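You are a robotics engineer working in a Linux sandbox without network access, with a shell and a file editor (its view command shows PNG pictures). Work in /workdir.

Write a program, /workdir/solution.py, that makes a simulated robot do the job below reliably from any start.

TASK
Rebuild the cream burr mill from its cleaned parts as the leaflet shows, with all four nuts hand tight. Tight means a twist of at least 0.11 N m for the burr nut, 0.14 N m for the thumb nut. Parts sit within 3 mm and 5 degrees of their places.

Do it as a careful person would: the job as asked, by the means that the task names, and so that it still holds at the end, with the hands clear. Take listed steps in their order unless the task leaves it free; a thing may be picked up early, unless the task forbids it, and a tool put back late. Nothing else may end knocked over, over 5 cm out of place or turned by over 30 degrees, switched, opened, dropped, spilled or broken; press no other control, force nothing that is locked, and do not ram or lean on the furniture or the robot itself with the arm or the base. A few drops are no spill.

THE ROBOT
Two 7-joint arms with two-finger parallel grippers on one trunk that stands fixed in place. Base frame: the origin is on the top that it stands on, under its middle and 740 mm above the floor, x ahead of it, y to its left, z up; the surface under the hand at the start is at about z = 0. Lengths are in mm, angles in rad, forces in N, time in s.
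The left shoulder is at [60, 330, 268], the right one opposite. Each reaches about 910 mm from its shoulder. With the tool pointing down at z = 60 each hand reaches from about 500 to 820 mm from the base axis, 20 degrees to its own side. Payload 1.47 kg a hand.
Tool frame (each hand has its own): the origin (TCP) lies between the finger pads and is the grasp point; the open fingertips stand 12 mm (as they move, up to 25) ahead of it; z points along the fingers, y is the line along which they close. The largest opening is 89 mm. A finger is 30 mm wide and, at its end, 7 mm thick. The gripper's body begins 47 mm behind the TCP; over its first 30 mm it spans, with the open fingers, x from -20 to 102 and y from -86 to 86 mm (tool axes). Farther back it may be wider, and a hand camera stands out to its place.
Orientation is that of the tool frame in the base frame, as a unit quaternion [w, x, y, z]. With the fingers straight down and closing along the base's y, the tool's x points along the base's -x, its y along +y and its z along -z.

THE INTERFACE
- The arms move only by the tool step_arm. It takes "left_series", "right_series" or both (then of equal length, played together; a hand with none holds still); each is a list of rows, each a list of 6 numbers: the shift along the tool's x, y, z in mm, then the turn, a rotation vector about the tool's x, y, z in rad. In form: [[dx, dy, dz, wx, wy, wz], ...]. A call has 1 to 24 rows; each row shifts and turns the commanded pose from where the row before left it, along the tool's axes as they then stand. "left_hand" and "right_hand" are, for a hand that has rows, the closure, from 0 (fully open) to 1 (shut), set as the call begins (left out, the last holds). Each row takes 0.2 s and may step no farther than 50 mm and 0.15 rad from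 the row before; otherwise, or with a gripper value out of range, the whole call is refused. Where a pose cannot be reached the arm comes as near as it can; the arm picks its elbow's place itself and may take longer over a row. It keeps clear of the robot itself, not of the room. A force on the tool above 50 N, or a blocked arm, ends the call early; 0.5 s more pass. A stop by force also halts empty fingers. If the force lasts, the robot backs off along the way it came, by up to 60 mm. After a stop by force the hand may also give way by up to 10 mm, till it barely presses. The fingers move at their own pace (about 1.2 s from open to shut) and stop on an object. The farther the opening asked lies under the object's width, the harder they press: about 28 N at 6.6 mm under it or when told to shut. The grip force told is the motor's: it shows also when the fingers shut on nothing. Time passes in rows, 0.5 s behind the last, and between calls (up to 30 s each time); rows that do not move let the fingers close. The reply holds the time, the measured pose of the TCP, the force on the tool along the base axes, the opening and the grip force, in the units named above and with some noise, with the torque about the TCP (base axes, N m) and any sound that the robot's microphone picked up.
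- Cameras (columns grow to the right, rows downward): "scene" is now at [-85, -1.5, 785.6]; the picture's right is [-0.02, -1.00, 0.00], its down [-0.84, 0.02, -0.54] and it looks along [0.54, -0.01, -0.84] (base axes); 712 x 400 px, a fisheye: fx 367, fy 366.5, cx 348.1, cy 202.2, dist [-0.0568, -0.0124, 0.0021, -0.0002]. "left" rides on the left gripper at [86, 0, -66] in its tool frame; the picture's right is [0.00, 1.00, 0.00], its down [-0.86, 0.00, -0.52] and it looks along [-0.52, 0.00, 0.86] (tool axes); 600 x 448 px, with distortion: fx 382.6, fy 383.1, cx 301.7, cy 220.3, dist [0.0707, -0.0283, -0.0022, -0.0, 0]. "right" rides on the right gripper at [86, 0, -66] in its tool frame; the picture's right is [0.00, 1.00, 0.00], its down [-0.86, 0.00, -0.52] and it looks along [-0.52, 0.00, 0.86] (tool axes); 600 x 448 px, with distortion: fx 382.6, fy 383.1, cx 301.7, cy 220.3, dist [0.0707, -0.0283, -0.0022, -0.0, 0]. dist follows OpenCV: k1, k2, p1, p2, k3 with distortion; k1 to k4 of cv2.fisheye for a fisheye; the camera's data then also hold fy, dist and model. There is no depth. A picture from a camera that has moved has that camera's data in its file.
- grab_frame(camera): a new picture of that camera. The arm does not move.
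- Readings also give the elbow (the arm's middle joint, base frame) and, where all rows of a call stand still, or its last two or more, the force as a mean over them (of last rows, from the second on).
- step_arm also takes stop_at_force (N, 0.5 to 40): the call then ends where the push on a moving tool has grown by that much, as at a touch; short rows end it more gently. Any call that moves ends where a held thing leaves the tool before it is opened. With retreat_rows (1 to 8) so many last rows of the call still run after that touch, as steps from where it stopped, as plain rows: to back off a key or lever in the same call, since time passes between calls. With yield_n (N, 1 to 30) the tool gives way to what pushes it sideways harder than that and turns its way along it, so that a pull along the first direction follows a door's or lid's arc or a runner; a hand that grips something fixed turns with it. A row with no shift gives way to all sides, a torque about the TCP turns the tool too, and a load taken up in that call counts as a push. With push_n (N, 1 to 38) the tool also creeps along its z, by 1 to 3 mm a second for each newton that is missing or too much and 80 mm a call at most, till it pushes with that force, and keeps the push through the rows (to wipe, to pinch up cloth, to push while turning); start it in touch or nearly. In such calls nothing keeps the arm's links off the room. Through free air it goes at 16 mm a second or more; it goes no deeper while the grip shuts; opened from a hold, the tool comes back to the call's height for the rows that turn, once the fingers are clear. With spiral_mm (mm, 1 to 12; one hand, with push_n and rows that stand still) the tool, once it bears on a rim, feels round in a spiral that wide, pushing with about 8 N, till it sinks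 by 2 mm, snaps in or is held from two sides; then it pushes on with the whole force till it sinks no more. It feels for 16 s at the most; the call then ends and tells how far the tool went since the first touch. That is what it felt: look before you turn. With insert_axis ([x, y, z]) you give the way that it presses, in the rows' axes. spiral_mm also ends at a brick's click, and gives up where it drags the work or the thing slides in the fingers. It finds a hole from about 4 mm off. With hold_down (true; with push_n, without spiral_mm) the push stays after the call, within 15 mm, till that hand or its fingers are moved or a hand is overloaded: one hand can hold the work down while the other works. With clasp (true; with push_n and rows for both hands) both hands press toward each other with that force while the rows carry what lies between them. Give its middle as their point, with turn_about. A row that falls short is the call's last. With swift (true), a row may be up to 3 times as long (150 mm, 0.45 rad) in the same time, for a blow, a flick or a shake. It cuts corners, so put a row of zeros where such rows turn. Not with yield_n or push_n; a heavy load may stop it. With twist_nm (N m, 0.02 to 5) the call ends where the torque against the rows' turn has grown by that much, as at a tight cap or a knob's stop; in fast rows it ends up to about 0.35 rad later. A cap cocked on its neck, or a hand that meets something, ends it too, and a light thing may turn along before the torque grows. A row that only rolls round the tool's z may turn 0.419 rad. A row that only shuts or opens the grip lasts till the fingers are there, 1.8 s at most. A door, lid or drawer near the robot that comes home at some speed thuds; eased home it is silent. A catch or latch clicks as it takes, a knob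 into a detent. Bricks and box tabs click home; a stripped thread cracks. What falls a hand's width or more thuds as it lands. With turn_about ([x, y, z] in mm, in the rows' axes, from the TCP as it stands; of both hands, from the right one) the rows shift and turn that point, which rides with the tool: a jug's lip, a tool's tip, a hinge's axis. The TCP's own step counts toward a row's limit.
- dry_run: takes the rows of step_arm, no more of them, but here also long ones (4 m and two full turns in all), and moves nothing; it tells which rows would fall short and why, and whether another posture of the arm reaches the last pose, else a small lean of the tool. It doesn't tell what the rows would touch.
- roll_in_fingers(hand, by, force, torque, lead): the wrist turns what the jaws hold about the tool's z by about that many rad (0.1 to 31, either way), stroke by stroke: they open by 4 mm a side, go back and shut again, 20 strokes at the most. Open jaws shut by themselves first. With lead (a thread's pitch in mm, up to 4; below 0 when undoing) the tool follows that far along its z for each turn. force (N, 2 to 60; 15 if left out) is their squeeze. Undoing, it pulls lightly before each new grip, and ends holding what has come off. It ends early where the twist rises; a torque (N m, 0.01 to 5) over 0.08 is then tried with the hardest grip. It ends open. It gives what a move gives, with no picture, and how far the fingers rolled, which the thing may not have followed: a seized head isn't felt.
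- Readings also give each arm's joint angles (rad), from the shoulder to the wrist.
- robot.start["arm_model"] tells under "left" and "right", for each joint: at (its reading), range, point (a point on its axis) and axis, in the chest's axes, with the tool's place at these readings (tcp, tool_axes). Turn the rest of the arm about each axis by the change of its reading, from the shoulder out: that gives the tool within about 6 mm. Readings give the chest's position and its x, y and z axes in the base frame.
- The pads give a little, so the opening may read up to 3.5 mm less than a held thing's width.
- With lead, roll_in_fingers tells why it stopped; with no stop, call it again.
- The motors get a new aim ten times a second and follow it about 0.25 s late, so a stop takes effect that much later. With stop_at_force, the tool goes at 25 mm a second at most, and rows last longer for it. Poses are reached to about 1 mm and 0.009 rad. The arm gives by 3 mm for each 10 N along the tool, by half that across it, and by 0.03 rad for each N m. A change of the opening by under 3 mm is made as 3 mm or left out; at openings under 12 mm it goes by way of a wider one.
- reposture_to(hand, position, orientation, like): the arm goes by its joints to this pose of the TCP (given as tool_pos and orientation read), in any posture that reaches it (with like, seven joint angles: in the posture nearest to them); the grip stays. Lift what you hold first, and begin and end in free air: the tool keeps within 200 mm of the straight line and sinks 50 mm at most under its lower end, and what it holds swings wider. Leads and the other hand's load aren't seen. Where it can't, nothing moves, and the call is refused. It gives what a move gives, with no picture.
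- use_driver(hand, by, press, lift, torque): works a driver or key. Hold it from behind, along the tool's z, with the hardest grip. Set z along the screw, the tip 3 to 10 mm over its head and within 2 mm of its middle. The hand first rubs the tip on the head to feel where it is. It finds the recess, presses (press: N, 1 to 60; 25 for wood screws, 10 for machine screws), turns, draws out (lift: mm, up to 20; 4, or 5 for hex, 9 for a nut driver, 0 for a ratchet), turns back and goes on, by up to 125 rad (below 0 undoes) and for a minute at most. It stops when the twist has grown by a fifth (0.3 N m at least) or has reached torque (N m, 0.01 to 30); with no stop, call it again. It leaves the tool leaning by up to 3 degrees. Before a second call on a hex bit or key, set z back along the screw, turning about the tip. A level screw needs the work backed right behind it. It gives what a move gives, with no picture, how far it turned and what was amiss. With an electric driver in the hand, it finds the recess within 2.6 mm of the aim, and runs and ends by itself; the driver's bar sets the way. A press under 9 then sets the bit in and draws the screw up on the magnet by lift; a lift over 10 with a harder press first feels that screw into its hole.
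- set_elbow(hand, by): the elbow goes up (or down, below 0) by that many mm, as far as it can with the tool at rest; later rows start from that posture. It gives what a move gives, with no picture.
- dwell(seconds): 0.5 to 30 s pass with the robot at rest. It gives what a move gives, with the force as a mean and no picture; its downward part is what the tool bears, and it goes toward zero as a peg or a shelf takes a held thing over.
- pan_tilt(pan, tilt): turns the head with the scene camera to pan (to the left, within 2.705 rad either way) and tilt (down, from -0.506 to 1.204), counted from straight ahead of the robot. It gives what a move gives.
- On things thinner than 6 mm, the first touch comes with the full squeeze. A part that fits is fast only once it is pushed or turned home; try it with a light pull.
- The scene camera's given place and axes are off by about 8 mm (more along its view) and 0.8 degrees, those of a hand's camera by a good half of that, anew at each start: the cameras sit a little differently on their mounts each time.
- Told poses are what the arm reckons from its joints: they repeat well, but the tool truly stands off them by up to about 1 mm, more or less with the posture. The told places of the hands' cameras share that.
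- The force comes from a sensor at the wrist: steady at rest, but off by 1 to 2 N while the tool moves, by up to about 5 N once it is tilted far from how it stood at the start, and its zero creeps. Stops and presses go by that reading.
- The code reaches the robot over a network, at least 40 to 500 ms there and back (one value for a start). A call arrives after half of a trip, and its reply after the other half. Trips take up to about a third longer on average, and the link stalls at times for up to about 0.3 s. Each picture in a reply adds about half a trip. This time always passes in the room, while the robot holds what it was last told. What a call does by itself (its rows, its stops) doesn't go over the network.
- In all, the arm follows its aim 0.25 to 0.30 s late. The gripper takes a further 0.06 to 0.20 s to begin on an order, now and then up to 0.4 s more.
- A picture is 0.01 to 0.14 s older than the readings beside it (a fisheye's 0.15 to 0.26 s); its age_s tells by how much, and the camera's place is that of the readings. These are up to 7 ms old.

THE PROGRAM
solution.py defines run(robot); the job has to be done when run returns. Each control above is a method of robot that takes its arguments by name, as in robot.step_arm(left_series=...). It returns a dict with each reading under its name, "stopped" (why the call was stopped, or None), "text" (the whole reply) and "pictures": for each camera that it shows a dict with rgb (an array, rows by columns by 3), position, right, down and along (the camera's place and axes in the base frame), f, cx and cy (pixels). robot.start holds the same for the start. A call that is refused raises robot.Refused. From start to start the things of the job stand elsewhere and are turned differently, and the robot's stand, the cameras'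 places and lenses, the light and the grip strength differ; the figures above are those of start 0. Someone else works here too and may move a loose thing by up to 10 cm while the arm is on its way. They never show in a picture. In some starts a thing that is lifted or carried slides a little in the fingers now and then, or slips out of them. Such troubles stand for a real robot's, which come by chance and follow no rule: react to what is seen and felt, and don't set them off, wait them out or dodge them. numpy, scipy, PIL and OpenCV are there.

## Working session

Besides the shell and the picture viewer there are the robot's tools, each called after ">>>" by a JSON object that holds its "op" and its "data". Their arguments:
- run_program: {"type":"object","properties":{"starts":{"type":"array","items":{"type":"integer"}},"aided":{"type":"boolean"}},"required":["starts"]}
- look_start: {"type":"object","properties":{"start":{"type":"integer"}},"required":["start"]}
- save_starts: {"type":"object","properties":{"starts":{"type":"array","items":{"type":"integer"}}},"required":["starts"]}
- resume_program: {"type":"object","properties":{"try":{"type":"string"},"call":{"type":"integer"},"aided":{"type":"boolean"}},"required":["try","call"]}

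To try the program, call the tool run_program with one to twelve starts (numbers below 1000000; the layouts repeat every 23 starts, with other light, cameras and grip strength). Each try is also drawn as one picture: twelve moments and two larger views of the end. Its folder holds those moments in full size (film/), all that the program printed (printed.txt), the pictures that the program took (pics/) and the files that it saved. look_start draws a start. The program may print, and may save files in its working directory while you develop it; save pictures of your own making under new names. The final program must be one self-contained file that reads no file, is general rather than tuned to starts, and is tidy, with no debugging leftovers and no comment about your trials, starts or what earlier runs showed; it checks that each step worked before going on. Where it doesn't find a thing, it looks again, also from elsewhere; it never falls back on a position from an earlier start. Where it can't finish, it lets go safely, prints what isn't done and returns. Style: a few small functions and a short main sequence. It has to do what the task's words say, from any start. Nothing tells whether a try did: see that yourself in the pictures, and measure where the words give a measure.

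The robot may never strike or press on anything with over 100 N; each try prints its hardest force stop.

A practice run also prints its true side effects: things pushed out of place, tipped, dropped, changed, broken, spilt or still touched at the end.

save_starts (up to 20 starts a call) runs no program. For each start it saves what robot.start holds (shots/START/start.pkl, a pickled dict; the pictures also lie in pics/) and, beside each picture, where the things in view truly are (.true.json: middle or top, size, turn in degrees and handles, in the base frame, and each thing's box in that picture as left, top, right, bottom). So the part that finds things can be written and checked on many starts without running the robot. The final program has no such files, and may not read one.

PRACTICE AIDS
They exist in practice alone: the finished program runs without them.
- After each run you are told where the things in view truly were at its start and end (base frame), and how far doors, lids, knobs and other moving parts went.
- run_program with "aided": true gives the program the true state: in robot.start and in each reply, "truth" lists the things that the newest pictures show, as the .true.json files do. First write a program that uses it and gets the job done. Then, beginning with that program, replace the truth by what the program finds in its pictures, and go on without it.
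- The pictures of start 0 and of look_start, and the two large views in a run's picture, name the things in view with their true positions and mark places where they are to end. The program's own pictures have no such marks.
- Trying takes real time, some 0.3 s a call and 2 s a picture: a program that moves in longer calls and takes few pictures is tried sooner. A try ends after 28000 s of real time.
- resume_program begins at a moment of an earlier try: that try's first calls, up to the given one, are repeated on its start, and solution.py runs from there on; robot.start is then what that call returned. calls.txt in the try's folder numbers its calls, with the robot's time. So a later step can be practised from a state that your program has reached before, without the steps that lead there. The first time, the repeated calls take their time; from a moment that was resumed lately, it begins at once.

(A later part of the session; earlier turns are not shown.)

```bash
cd /workdir; ls runs/054_start105 runs/054_start105/pics | head -40; ls runs/054_start105/pics | wc -l; cut -c1-200 runs/054_start105/calls.txt | head -130; cat dev.py | head -120
```

```text
runs/054_start105:
calls.txt
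film
film.png
pics
printed.txt
solution.py

runs/054_start105/pics:
000_left.json
000_left.png
000_right.json
000_right.png
000_scene.json
000_scene.png
003_scene.json
003_scene.png
006_scene.json
006_scene.png
009_scene.json
009_scene.png
012_scene.json
012_scene.png
015_scene.json
015_scene.png
024_left.json
024_left.png
027_left.json
027_left.png
031_left.json
031_left.png
033_left.json
033_left.png
039_right.json
039_right.png
043_right.json
043_right.png
049_right.json
049_right.png
054_right.json
224
1 2.2 s pan_tilt
2 3.3 s dwell
3 3.4 s grab_frame
4 5.3 s pan_tilt
5 6.4 s dwell
6 6.5 s grab_frame
7 8.4 s pan_tilt
8 9.5 s dwell
9 9.6 s grab_frame
10 11.5 s pan_tilt
11 12.6 s dwell
12 12.7 s grab_frame
13 14.6 s pan_tilt
14 15.7 s dwell
15 15.8 s grab_frame
16 19.1 s reposture_to
17 20.7 s reposture_to
18 22.2 s reposture_to
19 23.8 s reposture_to
20 25.9 s reposture_to
21 28.1 s reposture_to
22 28.2 s grab_frame
23 30.5 s reposture_to
24 31.9 s reposture_to
25 32.0 s grab_frame
26 34.2 s reposture_to
27 36.3 s reposture_to
28 36.3 s grab_frame
29 38.4 s reposture_to
30 38.5 s grab_frame
31 40.9 s reposture_to
32 42.5 s reposture_to
33 44.6 s reposture_to
34 45.9 s reposture_to
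35 45.9 s grab_frame
36 48.3 s reposture_to
37 49.7 s reposture_to
38 49.8 s grab_frame
39 52.0 s reposture_to
40 53.4 s reposture_to
41 54.7 s reposture_to
42 56.9 s reposture_to
43 57.0 s grab_frame
44 58.3 s reposture_to
45 59.7 s reposture_to
46 61.0 s reposture_to
47 61.1 s grab_frame
48 62.5 s reposture_to
49 63.8 s reposture_to
50 63.8 s grab_frame
51 71.8 s pan_tilt
52 90.6 s reposture_to
53 92.1 s reposture_to
54 93.5 s reposture_to
55 95.5 s reposture_to
56 96.7 s reposture_to
57 98.7 s reposture_to
58 98.8 s grab_frame
59 101.0 s reposture_to
60 103.1 s reposture_to
61 105.2 s reposture_to
62 106.5 s reposture_to
63 106.6 s grab_frame
64 108.8 s reposture_to
65 110.2 s reposture_to
66 111.5 s reposture_to
67 111.5 s grab_frame
68 112.8 s reposture_to
69 112.9 s grab_frame
70 114.2 s reposture_to
71 114.2 s grab_frame
72 116.7 s reposture_to
73 118.4 s reposture_to
74 120.9 s reposture_to
75 122.8 s reposture_to
76 122.8 s grab_frame
77 124.5 s reposture_to
78 124.6 s grab_frame
79 126.1 s reposture_to
80 126.1 s grab_frame
81 154.5 s reposture_to
82 156.9 s reposture_to
83 159.2 s reposture_to
84 161.6 s reposture_to
85 161.7 s grab_frame
86 163.1 s reposture_to
87 163.2 s grab_frame
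88 165.4 s reposture_to
89 166.8 s reposture_to
90 166.8 s grab_frame
91 169.3 s reposture_to
92 170.7 s reposture_to
93 172.9 s reposture_to
94 173.0 s grab_frame
95 175.3 s reposture_to
96 175.3 s grab_frame
97 177.4 s reposture_to
98 178.6 s reposture_to
99 178.7 s grab_frame
100 180.3 s reposture_to
101 181.7 s reposture_to
102 183.1 s reposture_to
103 185.5 s reposture_to
104 187.0 s reposture_to
105 187.1 s grab_frame
106 189.8 s reposture_to
107 191.7 s reposture_to
108 193.5 s reposture_to
109 193.6 s grab_frame
110 196.0 s reposture_to
111 198.4 s reposture_to
112 198.5 s grab_frame
113 199.8 s reposture_to
114 199.9 s grab_frame
115 201.3 s reposture_to
116 202.7 s reposture_to
117 202.8 s grab_frame
118 235.1 s reposture_to
119 236.5 s reposture_to
120 238.0 s reposture_to
121 239.6 s reposture_to
122 241.0 s reposture_to
123 242.4 s reposture_to
124 242.5 s grab_frame
125 244.0 s reposture_to
126 246.1 s reposture_to
127 248.3 s reposture_to
128 250.5 s reposture_to
129 250.6 s grab_frame
130 252.4 s reposture_to


# ======== development harness (not part of the final program)
import pickle,time,base64,traceback,zlib
np.set_printoptions(precision=1,suppress=True,linewidth=200)
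DEV={'n':0,'pics':[],'states':{},'truth':[],'tag':'','t0':time.time()}
LOG=open('log.txt','w');EV=open('ev.txt','w')
def ev(*a): print(DEV['n'],*a,file=EV,flush=True)
KINDS={k.name:k for k in (MILL,LEAFLET,CUP,CHUTE,SWEEPER,CONE,BURR_NUT,SPACER,CARRIER,THUMB_NUT,RING_BURR,TUBE,STOPPER)}
TNAME={'mill':'burr mill','stopper':'bean tube stopper'}
def kname(k): return k.name+('*%d'%stances(k.proper).index(k) if k.fallen else '')
KINDS.update({kname(k):k for k in FALLEN});KINDS.update({k.name+'*':k for k in FALLEN[::-1] if k.alike<24})
def pk(t): return t and (kname(t.kind),t.place.tolist(),t.axes.tolist())
def upk(t): return t and Thing(KINDS[t[0]],np.array(t[1]),np.array(t[2]))
def state(b): return dict(room={k:np.array(v).tolist() for k,v in b.room.__dict__.items()} if b.room else None,mount={h:b.mount[h].tolist() for h in HANDS},grips={h:pk(b.grips[h]) for h in HANDS},leaflet=pk(b.leaflet),mill=pk(b.mill),loose=[pk(t) for t in b.loose],done=[STEPS.index(s) for s in b.done],n=DEV['n'],at_seat=b.at_seat,upset=[k.name for k in b.upset],last_seen=None if b.last_seen is None else b.last_seen.tolist())
def restore(b,s):
    b.room=Room.__new__(Room);b.room.__dict__.update({k:np.array(v) for k,v in s['room'].items()})
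    for h in HANDS: b.mount[h][:]=s['mount'][h];b.grips[h]=upk(s['grips'][h])
    b.leaflet,b.mill,b.loose,b.done=upk(s['leaflet']),upk(s['mill']),[upk(t) for t in s['loose']],[STEPS[i] for i in s['done']];DEV['n']=s['n'];b.at_seat=s.get('at_seat',False);b.upset={KINDS[k] for k in s.get('upset',[])};b.last_seen=s.get('last_seen') and np.array(s['last_seen'])
def err(t):
    c=[x for x in DEV['truth'] if x['name']==TNAME.get(t.kind.name,t.kind.name)]
    if not c: return '-'
    m=t.at(t.kind.fallen.middle) if t.kind.fallen else t.at((0,{'mill':-33.3,'burr carrier':9}.get(t.kind.name,0),0));x=min(c,key=lambda x:np.hypot(*(np.array(x['centre'])-m)[:2]))
    e=(m-x['centre'])[:2]
    return f"e({e[0]:.1f},{e[1]:.1f},{t.place[2]-x['foot_top_z'][0]:.1f})"+(f" y{np.degrees(wrap((t.yaw-np.radians(x['yaw']))*t.kind.alike)/t.kind.alike):.1f}" if t.kind.alike<24 else '')+(f" TILT{x['tilt']}" if x['tilt'] else '')
_call=Bot.call
def call(b,c,**a):
    try: r=_call(b,c,**a)
    except Refusal as e: ev('REFUSED',str(e)[:150]);raise
    if c!='dry_run': DEV['n']+=1
    if r.get('truth') is not None and c=='grab_frame': DEV['truth']=r['truth']
    h=a.get('hand') or a.get('camera') or ('left' if 'left_series' in a else 'right')
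    args={k:(v if not k.endswith('series') else (len(v),np.round(np.sum(v,0),2).tolist())) for k,v in a.items() if k not in ('like','orientation','position','insert_axis')}
    extra=' | '.join(l for l in r['text'].split('\n') if not l.startswith(('left_','right_','chest','head','clock','taken')) and 'joints allow' not in l).replace('; the commanded pose is now the measured one','')
    if h in HANDS and c!='grab_frame':
        p=b.pose(h)[0];l=(p-b.mill.place)@b.mill.axes if b.mill and np.hypot(*(p-b.mill.place)[:2])<130 else p
        print(DEV['n'],b.now['clock'],c,args,np.array(l),'F',np.array(b.now[h+'_ft_force']),'Tz',b.now[h+'_ft_torque'][2],'gap',b.gap(h),b.now[h+'_gripper_force'],'q',np.round(b.joints(h),2).tolist(),extra,file=LOG,flush=True)
    else: print(DEV['n'],c,args,extra,file=LOG,flush=True)
    if 'heard' in extra or 'left the tool' in extra or 'fall short' in extra or 'out of reach' in extra or r.get('stopped') and not ('stop_at_force' in a or 'twist_nm' in a or 'spiral_mm' in a): ev('!',c,extra[:140])
    if c=='grab_frame':
        d=dict(r['pictures'][a['camera']]);d['rgb']=cv2.imencode('.png',d['rgb'])[1].tobytes()
        DEV['pics'].append(dict(n=DEV['n'],tag=DEV['tag'],cam=a['camera'],data=d,now={k:v for k,v in b.now.items() if k not in('pictures','text')},state=state(b)))
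    return r
Bot.call=call
def traced(name,before=None,after=None):
    f=globals()[name]
    def g(*a,**k):
        old=DEV['tag'];DEV['tag']=name;x=before(*a,**k) if before else None
        try: r=f(*a,**k)
        except Trouble as e: ev('  x',name,e);raise
        except Exception as e: ev('  x CRASH',name,traceback.format_exc()[-500:]);raise
        finally: DEV['tag']=old
        if after: after(x,r,*a,**k)
        return r
    globals()[name]=g
_support=support
def support(p,t): DEV['pic']=p;return _support(p,t)
def sup(t): return '%.2f/%.2f'%_support(DEV['pic'],t)
def b_carry(b,step): DEV['states'][DEV['n']]=state(b);ev('STEP',STEPS.index(step),step.kind.name,f"t={b.now['clock']:.0f} real={time.time()-DEV['t0']:.0f}")
traced('carry_out',b_carry)
traced('take',lambda b,p,r:ev(' take',r.hand,f'pitch {r.hold.pitch} cost {r.cost:.1f}',p.place[:2]),lambda x,_,b,p,r:ev(' took',b.gap(r.hand),b.now[r.hand+'_gripper_force'],b.grips[r.hand].place-r.hold.grip(p.kind).place))
traced('spotted',None,lambda x,r,b,h,p,*a,**k:ev('  spot'+'*'*bool(r.kind.fallen),f'{apart(r,p):.1f}',err(r),sup(r),f"c{colour_match(DEV['pic'],r):.2f}"))
traced('examined',None,lambda x,r,b,h,p:ev('  exam',kname(p.kind),'->',kname(r.kind),f'{apart(r,p):.1f}',err(r),sup(r)))
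traced('check_grip',lambda b,h:b.held(h),lambda x,r,b,h:(support(r,b.held(h)),ev('  grip',b.held(h).place-x.place,f't{np.degrees(b.held(h).tilt):.0f} s{np.degrees(wrap(b.held(h).yaw-x.yaw)):.0f}',err(b.held(h)),sup(b.held(h)))))
traced('locate',lambda b,*a:b.mill,lambda x,r,b,st,p:ev('  mill',b.mill.place-x.place,err(b.mill),sup(b.mill),'seat',r.place-st.seated(b.mill).place))
def inmill(b,h): return (b.held(h).place-b.mill.place)@b.mill.axes
traced('press_home',None,lambda x,r,b,h,s:ev('  pressed',round(b.pose(h)[0][2]-(s.seat[2]+s.press[2]+fingertip(s.press[0])),1),'F',np.array(b.now[h+'_ft_force'])))
traced('lower',None,lambda x,r,b,h,z,*a:ev('  lower',inmill(b,h) if z>0 else r,'F',np.array(b.now[h+'_ft_force'])))
traced('screw_down',lambda b,h,s:DEV['n'],lambda x,r,b,h,s:ev('  screwed',DEV['n']-x,'calls',round(r,1),'Tz',b.now[h+'_ft_torque'][2]))
traced('survey',None,lambda x,r,b,p:ev('survey',len(p),'pics, missing',[k.name for k in missing(b).elements()]))
traced('calibrate',None,lambda x,r,b,h,p:ev('mount',h,b.mount[h][:3],b.mount[h][3:]*1000))
traced('check_seat',None,lambda x,r,b,h,s,tw:ev('  seat',s.kind.name[:5],'true',err(s.seated(b.mill).turned(tw)),'mill',err(b.mill)))
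traced('shift_mill',None,lambda x,r,b,g:ev('shifted',b.mill.place-g.place,err(b.mill)))
traced('look_for_parts',lambda b,p:len(b.loose),lambda x,r,b,p:len(b.loose)-x<4 and ev('found',len(p),[(pk(t)[0],err(t)) for t in b.loose[x:]]))
_cl=close_look
def close_look(*a): DEV['last']=_cl(*a);return DEV['last']
traced('as_seated',None,lambda x,r,p,t,*a:DEV['tag']=='press_home' and ev('   seen',r.place-t.place,f't{np.degrees(r.tilt):.0f}',err(r),sup(r)))
for name in ('take_again','stand_up','put_aside','move_aside','dip_in','sink','set_down','recover','fit','plan','photograph'): traced(name)
RESUME=None
_run=run
def run(robot):
    try:
        if RESUME:
            b=Bot(robot);restore(b,RESUME);globals().get('resumed',assemble)(b)
        else: _run(robot)
    except Trouble as e: ev('gave up',e)
    except Exception: ev(traceback.format_exc());print(traceback.format_exc()[-600:])
    finally:
        ev('TRUTH',[(t['name'],t['foot_top_z'],t['tilt']) for t in DEV['truth']]);ev('END',f"real={time.time()-DEV['t0']:.0f} cpu={time.process_time():.0f} rss={__import__('resource').getrusage(0).ru_maxrss//1000}")
        pickle.dump(DEV['pics'],open('pics.pkl','wb'));pickle.dump(DEV['states'],open('states.pkl','wb'))
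```

```bash
cd /workdir; cat src/c_parts.py | sed -n 1,268p
```

```text
# ---------------------------------------------------------------- the parts and their places

CIRCLE = turn(2, np.arange(36) * PI / 18)[:, :, 0]
LYING = np.roll(np.eye(3), 1, 0)  # axes of a prism that runs along x, with its outline given in y and z


def strung(starts, ends, spacing):
    """Evenly spaced points along a row of lines, and the lines' direction at each."""
    reach = np.r_[0, np.cumsum(np.linalg.norm(ends - starts, axis=1))]
    marks = np.arange(spacing / 2, reach[-1], spacing)
    line = np.searchsorted(reach, marks) - 1
    along = unit(ends - starts)[line]
    return starts[line] + (marks - reach[line])[:, None] * along, along


class Prism:
    """The hull of circles round some corners, drawn up from low to high.

    Its radius, and that of a hole through it, may be given as a pair: at the foot and at the top.
    """

    def __init__(self, radius, low, high, hole=0.0, corners=((0, 0),), axes=np.eye(3)):
        self.heights, self.holes, self.axes = np.array([low, high]), np.broadcast_to(hole, 2), axes
        self.radius, self.centres, self.middle = radius, np.array(corners), np.r_[np.mean(corners, 0), 0]
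        rims = [(np.insert(np.array(corners, float), 2, z, 1)[:, None] + r * CIRCLE).reshape(-1, 3)
                for r, z in zip(np.broadcast_to(radius, 2), self.heights)]
        self.foot, self.top = (rim[ConvexHull(rims[0][:, :2]).vertices] @ axes.T for rim in rims)
        self.corners = np.vstack([self.foot, self.top])
        along = unit(np.roll(self.foot, -1, 0) - self.foot)
        self.sharp = (along * np.roll(along, 1, 0)).sum(1) < 0.95
        self.normals = np.vstack([unit(np.cross(along, self.top - self.foot)), -axes[:, 2], axes[:, 2]])
        self.offsets = (self.corners @ self.normals.T).max(0)
        bores = [(self.middle + z * UP + r * CIRCLE) @ axes.T for r, z in zip(self.holes, self.heights) if r]
        self.rims = [self.foot, self.top] + bores * (3 if 3 < max(self.holes) < 5 else 1)  # a dark bore shows best of all

    def placed(self, place, axes):
        """A copy that is turned to these axes and then shifted."""
        x, y, z = place @ axes @ self.axes
        return Prism(self.radius, *(self.heights + z), self.holes, self.centres + (x, y), axes @ self.axes)

    def edges(self, eye, spacing):
        """Points and directions of its rims, of its sharp sides and of those that the eye's rays graze."""
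        facing = (self.normals @ eye > self.offsets)[:-2]
        sides = self.sharp | (facing != np.roll(facing, 1))
        return strung(np.vstack(self.rims + [self.foot[sides]]),
                      np.vstack([np.roll(rim, -1, 0) for rim in self.rims] + [self.top[sides]]), spacing)

    def hides(self, points, eye, skin=0.25):
        rays = eye - points
        toward = rays @ self.normals.T + 1e-9
        meet = (self.offsets - skin - points @ self.normals.T) / toward
        enter, leave = np.where(toward < 0, meet, 0).max(1, initial=0), np.where(toward > 0, meet, 1).min(1, initial=1)
        ends = (points + np.stack([enter, leave])[..., None] * rays) @ self.axes - self.middle
        in_hole = np.hypot(ends[..., 0], ends[..., 1]) < np.interp(ends[..., 2], self.heights, self.holes) + skin
        return (enter < leave) & ~in_hole.all(0)


def slab(half_x, near, far, low, high, corner=0.0):
    return Prism(corner, low, high, 0, [(x * (half_x - corner), y) for x in (-1, 1) for y in (near + corner, far - corner)])


@dataclass(frozen=True, eq=False)
class Kind:
    """A part's shape, and where the fingers take it: how far apart, and with their tips how high over its foot."""
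    name: str
    radius: float
    height: float
    prisms: list
    colour: tuple = ()  # its blueness, greenness and brightness against the table's
    width: float = 0.0
    tips: float = 0.0
    alike: int = 24  # the number of its turns that are as good as each other
    fallen: "Thing" = None  # for a part on its side: the part itself, in this kind's frame

    @property
    def proper(self):
        return self.fallen.kind if self.fallen else self


STUD_ANGLES = np.radians([90, 210, 330])
STUDS = [(44 * np.cos(a), 44 * np.sin(a)) for a in STUD_ANGLES]
MILL = Kind("mill", 62, 171, [
    slab(61.9, -130.3, 63.9, 0, 12.4, 16.7), slab(55.9, -55.9, 57.9, 12.4, 124.6, 14.2),
    Prism(30.3, 124.6, 140.3, 27.7), Prism(4, 124.6, 171), *(Prism(3, 124.6, 158, 0, [at]) for at in STUDS),
    Prism(31, 12.4, 17.8, 28.5, [(0, -94.2)])], width=60.6, tips=129, alike=1)
LEAFLET = Kind("leaflet", 210, 265, [Prism(0, -210, 210, 0, [(-96, 0), (97, 0), (57, 265)], LYING)], alike=1)
CUP = Kind("dosing cup", 27, 52, [Prism(27, 0, 52, (0, 24.1))], (-0.22, 0, 0.08), 54, 40)
CHUTE = Kind("chute", 27, 34, [
    slab(16, 19.2, 23.2, 0, 34),
    Prism(0, -11, 11, 0, [(-22.8, 0), (-4, 0), (19.2, 10), (19.2, 32), (1.2, 28), (-22.8, 12)], LYING)],
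    (-0.96, -0.36, -0.47), 22, 12, alike=1)
SWEEPER = Kind("sweeper wheel", 24.5, 14, [Prism(24.5, 0, 2.8), Prism(8.9, 2.8, 14, 4.2)], (-0.26, 0, 0.19), 17.5, 8.5)
CONE = Kind("cone burr", 16, 20, [Prism((16.2, 10.3), 0, 20, 4.3)], (-0.09, 0, -0.32), 32, 1.8)
BURR_NUT = Kind("burr nut", 10.5, 17, [Prism(10.5, 0, 14.3, (4.2, 0)), Prism((10.5, 9.1), 14.3, 17)], (-0.83, -0.31, -0.43), 20.7, 6)
SPACER = Kind("spacer", 7, 16, [Prism(6.8, 0, 16, 4.2)], (-0.62, 0.11, -0.3), 13, 5)
CARRIER = Kind("burr carrier", 53, 16, [
    Prism(33.7, 0, 5.7, 20), Prism(29, 5.7, 16, 24.6), *(Prism(9.2, 0, 5.7, 3.5, [at]) for at in STUDS)],
    (-0.09, 0, -0.62), 58, 7.5, alike=3)
THUMB_NUT = Kind("thumb nut", 11, 25, [Prism(7.8, 0, 13.5, 2), Prism(10.8, 13.5, 25, 2)], (-0.18, 0, 0.1), 22, 17)
RING_BURR = Kind("ring burr", 24.5, 22, [Prism(24.4, 0, 22, (17.5, 21))], (-0.05, 0, -0.39), 49, 14.5)
TUBE = Kind("bean tube", 29, 70, [Prism(29, 0, 10.5, 26), Prism(29, 10.5, 70, 26)], (-0.14, 0, -0.42), 57.5, 40)
STOPPER = Kind("stopper", 29, 30, [
    Prism(24.5, 0, 8.7), Prism(29.2, 8.7, 15), Prism((29.2, 28.1), 15, 16), Prism(10, 16, 28.2), Prism((10, 7.9), 28.2, 30)],
    (-0.47, -0.04, -0.5), 20, 19)


def block(middle, yaw, half, top, corner=0.0):
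    """Something that stands on the table: a rectangle with round corners, up to a height."""
    return [*middle[:2], yaw, half[0] - corner, half[1] - corner, corner, top]


@dataclass(eq=False)
class Thing:
    """A thing in the room; its place is the middle of its foot."""
    kind: Kind
    place: np.ndarray
    axes: np.ndarray = field(default_factory=lambda: np.eye(3))

    @property
    def yaw(self):
        return np.arctan2(self.axes[1, 0], self.axes[0, 0])

    @property
    def tilt(self):
        return np.arccos(min(self.axes[2, 2], 1))

    @property
    def middle(self):
        return self.at((0, 0, self.kind.height / 2))

    @property
    def proper(self):
        """The part itself, also if this is one of its fallen stances."""
        itself = self.kind.fallen
        return Thing(itself.kind, self.at(itself.place), self.axes @ itself.axes) if itself else self

    def moved(self, by):
        """A copy, shifted along and turned about its own axes."""
        return Thing(self.kind, self.at(by[:3]), self.axes @ Rotation.from_rotvec(by[3:]).as_matrix())

    def turned(self, angle):
        return self.moved((0, 0, 0, 0, 0, angle))

    def at(self, points):
        return self.place + np.asarray(points, float) @ self.axes.T

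    def hides(self, points, eye):
        """Whether it stands between these points and the eye."""
        points, eye = (points - self.place) @ self.axes, (eye - self.place) @ self.axes
        return np.any([prism.hides(points, eye) for prism in self.kind.prisms], 0)

    def edges(self, eye, fineness=1.0):
        """Points and directions, in its own frame, of the edges that show from the eye."""
        spacing = fineness * (1.5 + self.kind.radius / 25)
        edges = [prism.edges((eye - self.place) @ self.axes, spacing) for prism in self.kind.prisms]
        points, along = (np.vstack(x) for x in zip(*edges))
        shown = ~self.hides(self.at(points), eye)
        return points[shown], along[shown]

    def blocks(self):
        if self.kind is MILL:
            return [block(self.at((0, -33, 0)), self.yaw, (62, 97), 18, 16),
                    block(self.at((0, -3, 0)), self.yaw, (56, 61), 125, 14), block(self.place, 0, (47, 47), 171, 47)]
        if self.kind is LEAFLET:
            return [block(self.at((0, (y + 97) / 2, 0)), self.yaw, (210, (97 - y) / 2), min(265, 1.75 * (y + 112)))
                    for y in range(-96, 50, 16)]
        radius = self.kind.radius
        return [block(self.place, 0, (radius, radius), self.place[2] + self.kind.height, radius)]


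def at_rest(kind, tilt, spin=0.0, width=None):
    """A part as it lies when it has been spun about its axis and then tipped over toward -y; angles in degrees."""
    axes = turn(0, np.radians(tilt)) @ turn(2, np.radians(spin))
    corners = np.vstack([prism.corners for prism in kind.prisms]) @ axes.T
    size = np.ptp(corners, axis=0)
    place = -corners.min(0) - size * (0.5, 0.5, 0)
    return Kind(kind.name, np.hypot(*(corners + place).T[:2]).max(), size[2],
                [prism.placed(place, axes) for prism in kind.prisms], kind.colour, width or size[0],
                max(size[2] / 2 - 15, 0.5), kind.alike if tilt == 180 else 1 + (kind is SPACER), Thing(kind, place, axes))


FALLEN = [*(at_rest(kind, 90) for kind in (CUP, BURR_NUT, SPACER, THUMB_NUT, RING_BURR, TUBE)),
          *(at_rest(kind, 180) for kind in (CUP, SWEEPER, CONE, BURR_NUT, THUMB_NUT, RING_BURR, TUBE, STOPPER)),
          at_rest(CONE, 116), at_rest(THUMB_NUT, 77), at_rest(STOPPER, 148), *(at_rest(CHUTE, 90, a, 46) for a in (83, -83)),
          *(at_rest(CHUTE, tilt, 180, 22) for tilt in (90, 198, 213))]


def stances(kind):
    return [kind] + [stance for stance in FALLEN if stance.proper is kind]


def blocks_of(things):
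    return [b for thing in things for b in thing.blocks()]


def apart(a, b):
    return np.linalg.norm((a.place - b.place)[:2])


@dataclass(frozen=True)
class Hold:
    """How the tool stands on a part: its turn about the part's axis, the part's offset along its x, and its lean."""
    yaw: float = 0.0
    offset: float = 0.0
    pitch: float = 0.0
    turns: tuple = tuple(np.arange(24) * PI / 12)  # of the part in its seat, that leave room for the fingers
    width: float = 0.0  # this and the tips' height where they are not those of the part's kind
    tips: float = 0.0
    spare: float = 0.0  # by which the part may prove wider between the fingers

    def gap(self, kind):
        return self.width or kind.width

    def grip(self, kind):
        """The part in the tool's frame."""
        axes, sine = downward(self.yaw, self.pitch).T, np.sin(self.pitch)
        between_tips = np.array([self.offset, 0, fingertip(self.gap(kind))])
        return Thing(kind, between_tips - axes[:, 2] * ((self.tips or kind.tips) + 15 * abs(sine) - self.offset * sine), axes)


def tool_for(thing, grip):
    """The tool's position and axes with which a gripped part stands as this thing does."""
    axes = thing.axes @ grip.axes.T
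    return thing.place - axes @ grip.place, axes


def shifted(yaw, offset, turns):
    """The two holds that close across a direction, with the fingers shifted along it."""
    return Hold(yaw, offset, 0.0, turns), Hold(yaw + PI, -offset, 0.0, turns)


@dataclass(frozen=True, eq=False)
class Step:
    """A part's seat in the mill's frame, and the holds with which it can be put there."""
    kind: Kind
    seat: tuple
    entry: float  # the height of its foot where it meets what guides it
    holds: tuple = (Hold(),)
    twist: float = 0.0  # that a nut needs to be tight, in N m
    lead: float = 0.0  # of a nut's thread
    thread: float = 0.0  # how far a nut has to be screwed down
    guide: Kind = None  # for a wide, close fit: the part that it slides into or over
    press: tuple = ()  # for a push fit: the fingers' gap to press it and to get clear, and their tips' height over its foot

    @property
    def rest(self):
        """The height of its foot where it sinks no more without being turned."""
        return self.seat[2] + self.thread

    def seated(self, mill):
        return Thing(self.kind, mill.at(self.seat), mill.axes)


THIRDS = (0.0, 2 * PI / 3, -2 * PI / 3)
STEPS = [
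    Step(CUP, (0, -94.2, 14.0), 18, (Hold(PI / 2, turns=(0.0, -0.15, 0.15, -0.3, 0.3)),)),
    Step(CHUTE, (0, -79.6, 76.5), 102, (Hold(PI / 2, -3.5, 0.0, (0.0,)), Hold(-PI / 2, 3.5, -0.15, (0.0,)))),
    Step(SWEEPER, (0, 0, 124.6), 171),
    Step(CONE, (0, 0, 138.6), 171),
    Step(BURR_NUT, (0, 0, 158.6), 171, twist=0.11, lead=1.25, thread=7.9),
    *(Step(SPACER, (*stud, 124.6), 158, shifted(angle, 5.5, (0.0, -0.25, 0.25))) for stud, angle in zip(STUDS, STUD_ANGLES)),
    Step(CARRIER, (0, 0, 140.6), 158, shifted(PI / 2, 3.0, THIRDS)),
    *(Step(THUMB_NUT, (*stud, 146.6), 158, twist=0.14, lead=0.8, thread=3.0) for stud in STUDS),
    Step(RING_BURR, (0, 0, 146.6), 176, shifted(PI / 2, 7.5, THIRDS), guide=CARRIER),
    Step(TUBE, (0, 0, 156.6), 176, guide=RING_BURR, press=(27, 17, 63)),  # tips in the bore, shoulders on the rim
    Step(STOPPER, (0, 0, 218.6), 227, guide=TUBE, press=(30, 30, 16))]
```

```bash
cd /workdir; for d in runs/*_start13 runs/*_start36 runs/*_start59; do echo $d; [ -f $d/ev.txt ] && head -32 $d/ev.txt | cut -c1-170; done; cat runs/054_start105/pics/024_left.json; cat rp.py | head -60
```

```text
runs/014_start13
runs/040_start13
54 mount left [-0.6 -1.7  4.2] [ 0.7 -0.3  0.6]
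54 mount right [-1.3 -1.2 -2.5] [0.1 0.8 3.3]
55 survey 12 pics, missing []
55 STEP 0 dosing cup t=76 real=152
55  take left pitch 0.0 cost 0.3 [ 191.8 -203.6]
62   spot 1.1 e(-0.3,0.3,0.0) 0.53/1.00 c0.65
65   spot 0.2 e(-0.5,0.3,0.0) 0.49/1.00 c0.50
68   spot 0.4 e(-0.6,0.6,0.0) 0.48/1.00 c0.45
70   spot 0.6 e(-0.7,-0.0,0.0) 0.41/0.77 c0.44
71  took 53.4 24.5 [ 0.4  0.  -0.5]
78   grip [0. 0. 0.] t1 e(-0.6,-0.4,0.1) 0.47/0.75
78   mill [ 0.5 -1.   0. ] e(-0.5,0.7,0.0) y-0.1 0.49/0.53 seat [0. 0. 0.]
82   grip [ 0.  0. -0.] t1 e(-0.5,0.7,-0.2) 0.35/0.75
82   mill [-0.2  0.   0. ] e(-0.7,0.7,0.0) y-0.0 0.25/0.27 seat [0. 0. 0.]
84   lower [  0.6 -94.   14.1] F [0.3 0.2 0.5]
87   seat dosin [ 0.8 -0.4  0. ] t1 0.67/1.00 0.67/1.00 true e(-0.6,0.8,-0.0)
87 STEP 1 chute t=150 real=211
87  take left pitch 0.0 cost 1.3 [  87.6 -173.8]
93   spot 1.2 e(-0.7,0.0,0.0) y0.5 0.79/1.00 c0.87
95   spot 0.5 e(-1.2,-0.0,-0.0) y0.5 0.76/1.00 c0.92
98   spot 0.2 e(-1.0,0.2,-0.0) y0.5 0.68/1.00 c0.92
100   spot 0.1 e(-1.0,0.2,-0.0) y-0.4 0.71/0.43 c0.84
101  took 21.8 21.0 [-0.9 -0.   0.2]
103 REFUSED reposture_to was refused: it found no way there; nothing moved
109   grip [ 0.  0. -0.] t0 e(-0.8,0.4,-0.9) y-0.1 0.67/0.43
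109   mill [0.1 0.1 0. ] e(-0.6,0.9,0.0) y-0.1 0.59/0.32 seat [0. 0. 0.]
112   grip [ 0.  0. -0.] t0 e(-0.6,0.6,-0.7) y-0.1 0.43/0.43
112   mill [-0.2 -0.   0. ] e(-0.8,0.9,0.0) y-0.2 0.44/0.34 seat [0. 0. 0.]
116   lower [  0.6 -79.7  75.8] F [0.  0.4 1.1]
119   seat chute [ 0.5 -0.  -0.4] t3 0.52/1.00 0.47/1.00 true e(-1.1,-0.2,2.5) y-0.2 TILT2
119 STEP 2 sweeper wheel t=209 real=259
119  take left pitch 0.0 cost 0.3 [223.4 -52.9]
runs/041_start13
54 mount left [-0.3 -1.3  4.1] [ 0.1 -0.4 -5. ]
54 mount right [-1.4 -1.2 -2.5] [0.1 0.4 3.6]
55 survey 12 pics, missing []
55 DROP thumb nut
55  take right pitch 0.3 cost 0.7 [ 350.6 -700.8]
63   spot 1.1 e(-0.3,0.2,0.0) 0.46/1.00 c0.93
66   spot 0.3 e(-0.5,0.3,0.0) 0.38/1.00 c0.76
69   spot 1.2 e(-1.1,1.3,0.0) 0.37/1.00 c0.76
71   spot 0.1 e(-0.8,1.5,-0.0) 0.37/0.68 c0.95
72  took 21.8 20.8 [-1.   0.1  1. ]
90 found 2 [('thumb nut*1', 'e(-2.0,-2.3,3.0) y179.3 TILT90')]
90 STEP 9 thumb nut t=139 real=188
90  take right pitch 0.0 cost 0.1 [ 385.  -604.3]
98   exam thumb nut*1 -> thumb nut*1 3.6 e(0.1,0.6,3.0) y179.4 TILT90 0.39/1.00
99   spot* 0.3 e(0.4,0.5,3.0) y179.8 TILT90 0.41/1.00 c0.63
101   spot* 0.3 e(0.2,0.7,3.0) y-179.9 TILT90 0.35/1.00 c0.82
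104   spot* 0.3 e(-0.1,0.8,3.0) y-178.9 TILT90 0.35/1.00 c0.98
106   spot* 0.4 e(-0.4,0.7,3.0) y179.6 TILT90 0.42/0.58 c0.34
107  took 21.1 19.8 [-0.1  0.3  0.8]
111   lower 0.20034067355340923 F [-0.2  0.   0.3]
113  take right pitch 0.0 cost 0.1 [ 422.8 -587.5]
121   exam thumb nut*1 -> thumb nut*1 1.4 e(-0.3,0.4,3.0) y179.7 TILT90 0.41/1.00
122   spot* 0.2 e(-0.1,0.3,3.0) y179.9 TILT90 0.41/1.00 c0.92
124   spot* 0.7 e(-0.4,1.0,3.0) y179.7 TILT90 0.35/1.00 c0.95
127   spot* 0.3 e(-0.4,1.3,3.0) y179.1 TILT90 0.37/1.00 c0.97
129   spot* 0.1 e(-0.3,0.4,3.0) y-179.7 TILT90 0.38/0.63 c0.64
130  took 21.1 19.7 [-0.3  0.1  1.1]
133   lower -0.09964026327909536 F [-0.1  0.3  0.3]
135  take right pitch 0.0 cost 0.0 [ 422.8 -587.5]
143   exam thumb nut*1 -> thumb nut*1 0.8 e(0.1,0.8,3.0) y-179.9 TILT90 0.44/1.00
144   spot* 0.3 e(0.4,1.0,3.0) y-179.9 TILT90 0.43/1.00 c0.91
146   spot* 0.6 e(0.5,0.4,3.0) y-179.4 TILT90 0.38/1.00 c0.94
runs/043_start36
56 mount left [-0.1  2.3  6.3] [-1.6  0.9  1.1]
56 mount right [ 0.7 -2.8 -0.6] [-0.4  0.6  1.1]
57 survey 12 pics, missing []
57 STEP 0 dosing cup t=81 real=83
57  take left pitch 0.0 cost 0.3 [ 191.3 -205.5]
64   spot 0.9 e(-0.4,0.3,0.0) 0.53/1.00 c0.67
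66   spot 0.1 e(-0.3,0.4,0.0) 0.55/1.00 c0.41
69   spot 0.3 e(-0.3,0.2,0.0) 0.54/1.00 c0.35
71   spot 0.4 e(-0.7,-0.1,0.0) 0.51/0.78 c0.38
72  took 53.1 25.1 [ 0.  -0.4  0.7]
79   grip [ 0.  0. -0.] t0 e(0.4,-0.1,1.0) 0.50/0.76
79   mill [0.4 0.4 0. ] e(-0.2,0.2,0.0) y-0.0 0.50/0.53 seat [0. 0. 0.]
83   grip [ 0.  0. -0.] t0 e(-0.2,-0.7,0.0) 0.39/0.77
83   mill [0.3 0.  0. ] e(0.1,0.2,0.0) y0.1 0.47/0.24 seat [0. 0. 0.]
85   lower [  0.6 -94.3  14.5] F [ 0.1 -0.2  0.7]
88   seat dosin [ 0.3 -0.6  0.5] t1 0.64/1.00 0.63/1.00 true e(0.3,0.3,0.0)
88 STEP 1 chute t=152 real=151
88  take left pitch 0.0 cost 1.4 [  87.  -175.4]
93   spot 1.6 e(0.5,-1.0,0.0) y0.5 0.75/1.00 c0.90
95   spot 0.6 e(-0.1,-0.9,0.0) y0.4 0.75/1.00 c0.99
99   spot 0.7 e(0.6,-1.0,0.0) y0.5 0.68/1.00 c0.89
101   spot 0.2 e(0.4,-0.2,0.0) y-0.4 0.69/0.43 c0.81
102  took 22.0 23.9 [-0.9 -0.2 -0.1]
110   grip [0. 0. 0.] t0 e(0.2,-0.2,0.1) y-0.0 0.49/0.43
110   mill [-0.2 -0.3  0. ] e(-0.1,-0.0,0.0) y-0.0 0.63/0.32 seat [0. 0. 0.]
113   grip [ 0.  0. -0.] t0 e(0.8,-0.2,0.1) y0.1 0.56/0.43
113   mill [0.4 0.2 0. ] e(0.3,0.1,0.0) y-0.1 0.68/0.26 seat [0. 0. 0.]
117   lower [  0.5 -79.5  76.2] F [0.  0.  0.8]
120   seat chute [ 0.  -0.7 -0.3] t3 0.54/1.00 0.48/1.00 true e(0.0,-0.0,2.5) y-0.1 TILT2
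120 STEP 2 sweeper wheel t=206 real=208
120  take left pitch 0.0 cost 0.3 [223.4 -54.4]
124   spot 0.6 e(-0.1,-0.8,0.0) 0.57/1.00 c0.97
runs/052_start59
58 mount left [-2.5  0.3  0.4] [-0.4  0.2 -0.9]
58 mount right [-1.   0.  -0.5] [-1.5  1.5  0.8]
59 survey 13 pics, missing []
59 STEP 0 dosing cup t=88 real=143
59  take left pitch 0.0 cost 0.3 [ 190.7 -203.1]
67   spot 1.2 e(-0.8,0.8,0.0) 0.56/1.00 c0.63
69   spot 0.7 e(-0.9,0.1,0.0) 0.53/1.00 c0.44
73   spot 0.2 e(-0.7,0.2,0.0) 0.50/1.00 c0.41
75   spot 0.3 e(-0.1,0.4,0.0) 0.47/0.77 c0.44
76  took 53.5 27.5 [-0.4 -0.1  0.5]
83   grip [0. 0. 0.] t0 s0 e(-0.4,-0.8,-0.1) 0.48/0.78
83   mill [ 2.5 -3.3  0. ] e(0.3,-1.4,0.0) y0.1 0.47/0.51 seat [0. 0. 0.]
86   grip [ 0.  0. -0.] t0 s0 e(0.3,-0.7,-0.1) 0.44/0.77
86   mill [-0.1 -0.2  0. ] e(0.2,-1.2,0.0) y-0.6 0.45/0.53 seat [0. 0. 0.]
88   lower [  0.3 -94.3  13.8] F [0.2 0.3 0.6]
91   seat dosin [ 0.7 -0.4  0.2] t1 0.68/1.00 0.67/1.00 true e(0.4,-1.3,-0.0) mill e(0.3,-1.3,0.0) y0.0
91 STEP 1 chute t=162 real=214
91  take left pitch 0.0 cost 1.3 [  87.  -173.3]
95   spot 2.9 e(-0.1,-1.1,0.0) y0.4 0.79/1.00 c0.87
97   spot 0.3 e(-0.3,-0.9,-0.0) y0.4 0.75/1.00 c0.94
100   spot 0.3 e(-0.0,-0.9,-0.0) y0.5 0.68/1.00 c0.94
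102   spot 0.3 e(-0.1,-0.3,-0.0) y-0.2 0.70/0.44 c0.88
103  took 22.1 22.7 [ 0.3 -0.3  0.8]
111   grip [0. 0. 0.] t0 s0 e(-0.3,-0.8,0.1) y0.0 0.59/0.44
111   mill [-0.1  0.1  0. ] e(0.2,-1.3,0.0) y0.0 0.61/0.33 seat [0. 0. 0.]
115   grip [ 0.  0. -0.] t0 s0 e(-0.7,-0.5,0.3) y0.0 0.61/0.44
115   mill [-0.1  0.2  0. ] e(0.1,-1.0,0.0) y-0.0 0.58/0.33 seat [0. 0. 0.]
119   lower [ -0.1 -79.9  76.1] F [ 0.2 -0.1  0.9]
122   seat chute [-0.3  0.3  0.9] t4 0.51/1.00 0.47/1.00 true e(0.1,-1.4,2.5) y0.1 TILT2 mill e(0.4,-1.1,0.0) y0.1
122 STEP 2 sweeper wheel t=216 real=270
122  take left pitch 0.0 cost 0.3 [219.7 -53.1]
126   spot 4.2 e(0.1,-1.5,-0.0) 0.56/1.00 c0.96
{"position": [411.2, 10.3, 430.4], "right": [-0.6712, -0.7413, 0.0009], "down": [-0.7413, 0.6712, 0.0028], "along": [-0.0027, 0.0012, -1.0], "f": 382.6, "cx": 301.7, "cy": 220.3, "fy": 383.1, "dist": [0.0707, -0.0283, -0.0022, -0.0, 0], "model": "radial", "age_s": 0.054}from pv import *
import glob
KINDS={k.name:k for k in (MILL,LEAFLET,CUP,CHUTE,SWEEPER,CONE,BURR_NUT,SPACER,CARRIER,THUMB_NUT,RING_BURR,TUBE,STOPPER)}
def kname(k): return k.name+('*%d'%stances(k.proper).index(k) if k.fallen else '')
KINDS.update({kname(k):k for k in FALLEN});KINDS.update({k.name+'*':k for k in FALLEN[::-1] if k.alike<24})
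def upk(t): return t and Thing(KINDS[t[0]],np.array(t[1]),np.array(t[2]))
class Rep:
    Refused=Exception
    def __init__(s,n): s.start=n
    def grab_frame(s,camera): return {'pictures':{camera:s.p}}
def load(run): return [dict(r,old=int(run[:3])<39) for r in pickle.load(open(f'runs/{run}/pics.pkl','rb'))]
def botat(rec):
    r=Rep(rec['now']);b=Bot(r);s=rec['state']
    if s['room']: b.room=Room.__new__(Room);b.room.__dict__.update({k:np.array(v) for k,v in s['room'].items()})
    for h in HANDS: b.mount[h][:]=s['mount'][h];b.grips[h]=upk(s['grips'][h])
    if rec.get('old'):
        for h in HANDS: b.mount[h][:3]+=np.array([-.7,0,1.])@CAM
    b.leaflet,b.mill,b.loose,b.done=upk(s['leaflet']),upk(s['mill']),[upk(t) for t in s['loose']],[STEPS[i] for i in s['done']]
    r.p=dict(rec['data']);r.p['rgb']=cv2.imdecode(np.frombuffer(r.p['rgb'],np.uint8),1)
    return b,b.look(rec['cam'])
def at(P,n): return botat(min(P,key=lambda r:abs(r['n']-n)))
def bgr(p): return p.rgb[...,::-1].copy()
def overlay(p,things,scale=1.):
    im=cv2.resize(bgr(p),None,fx=scale,fy=scale,interpolation=cv2.INTER_CUBIC);im=(255*(im/255.)**.7).astype(np.uint8)
    for t in things:
        for u in (p.project(t.at(t.edges(p.camera()[0])[0]))+.5)*scale-.5:
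            if np.abs(u).max()<5000: cv2.circle(im,(int(u[0]*8),int(u[1]*8)),6,(0,255,0),-1,cv2.LINE_AA,3)
    return im
```

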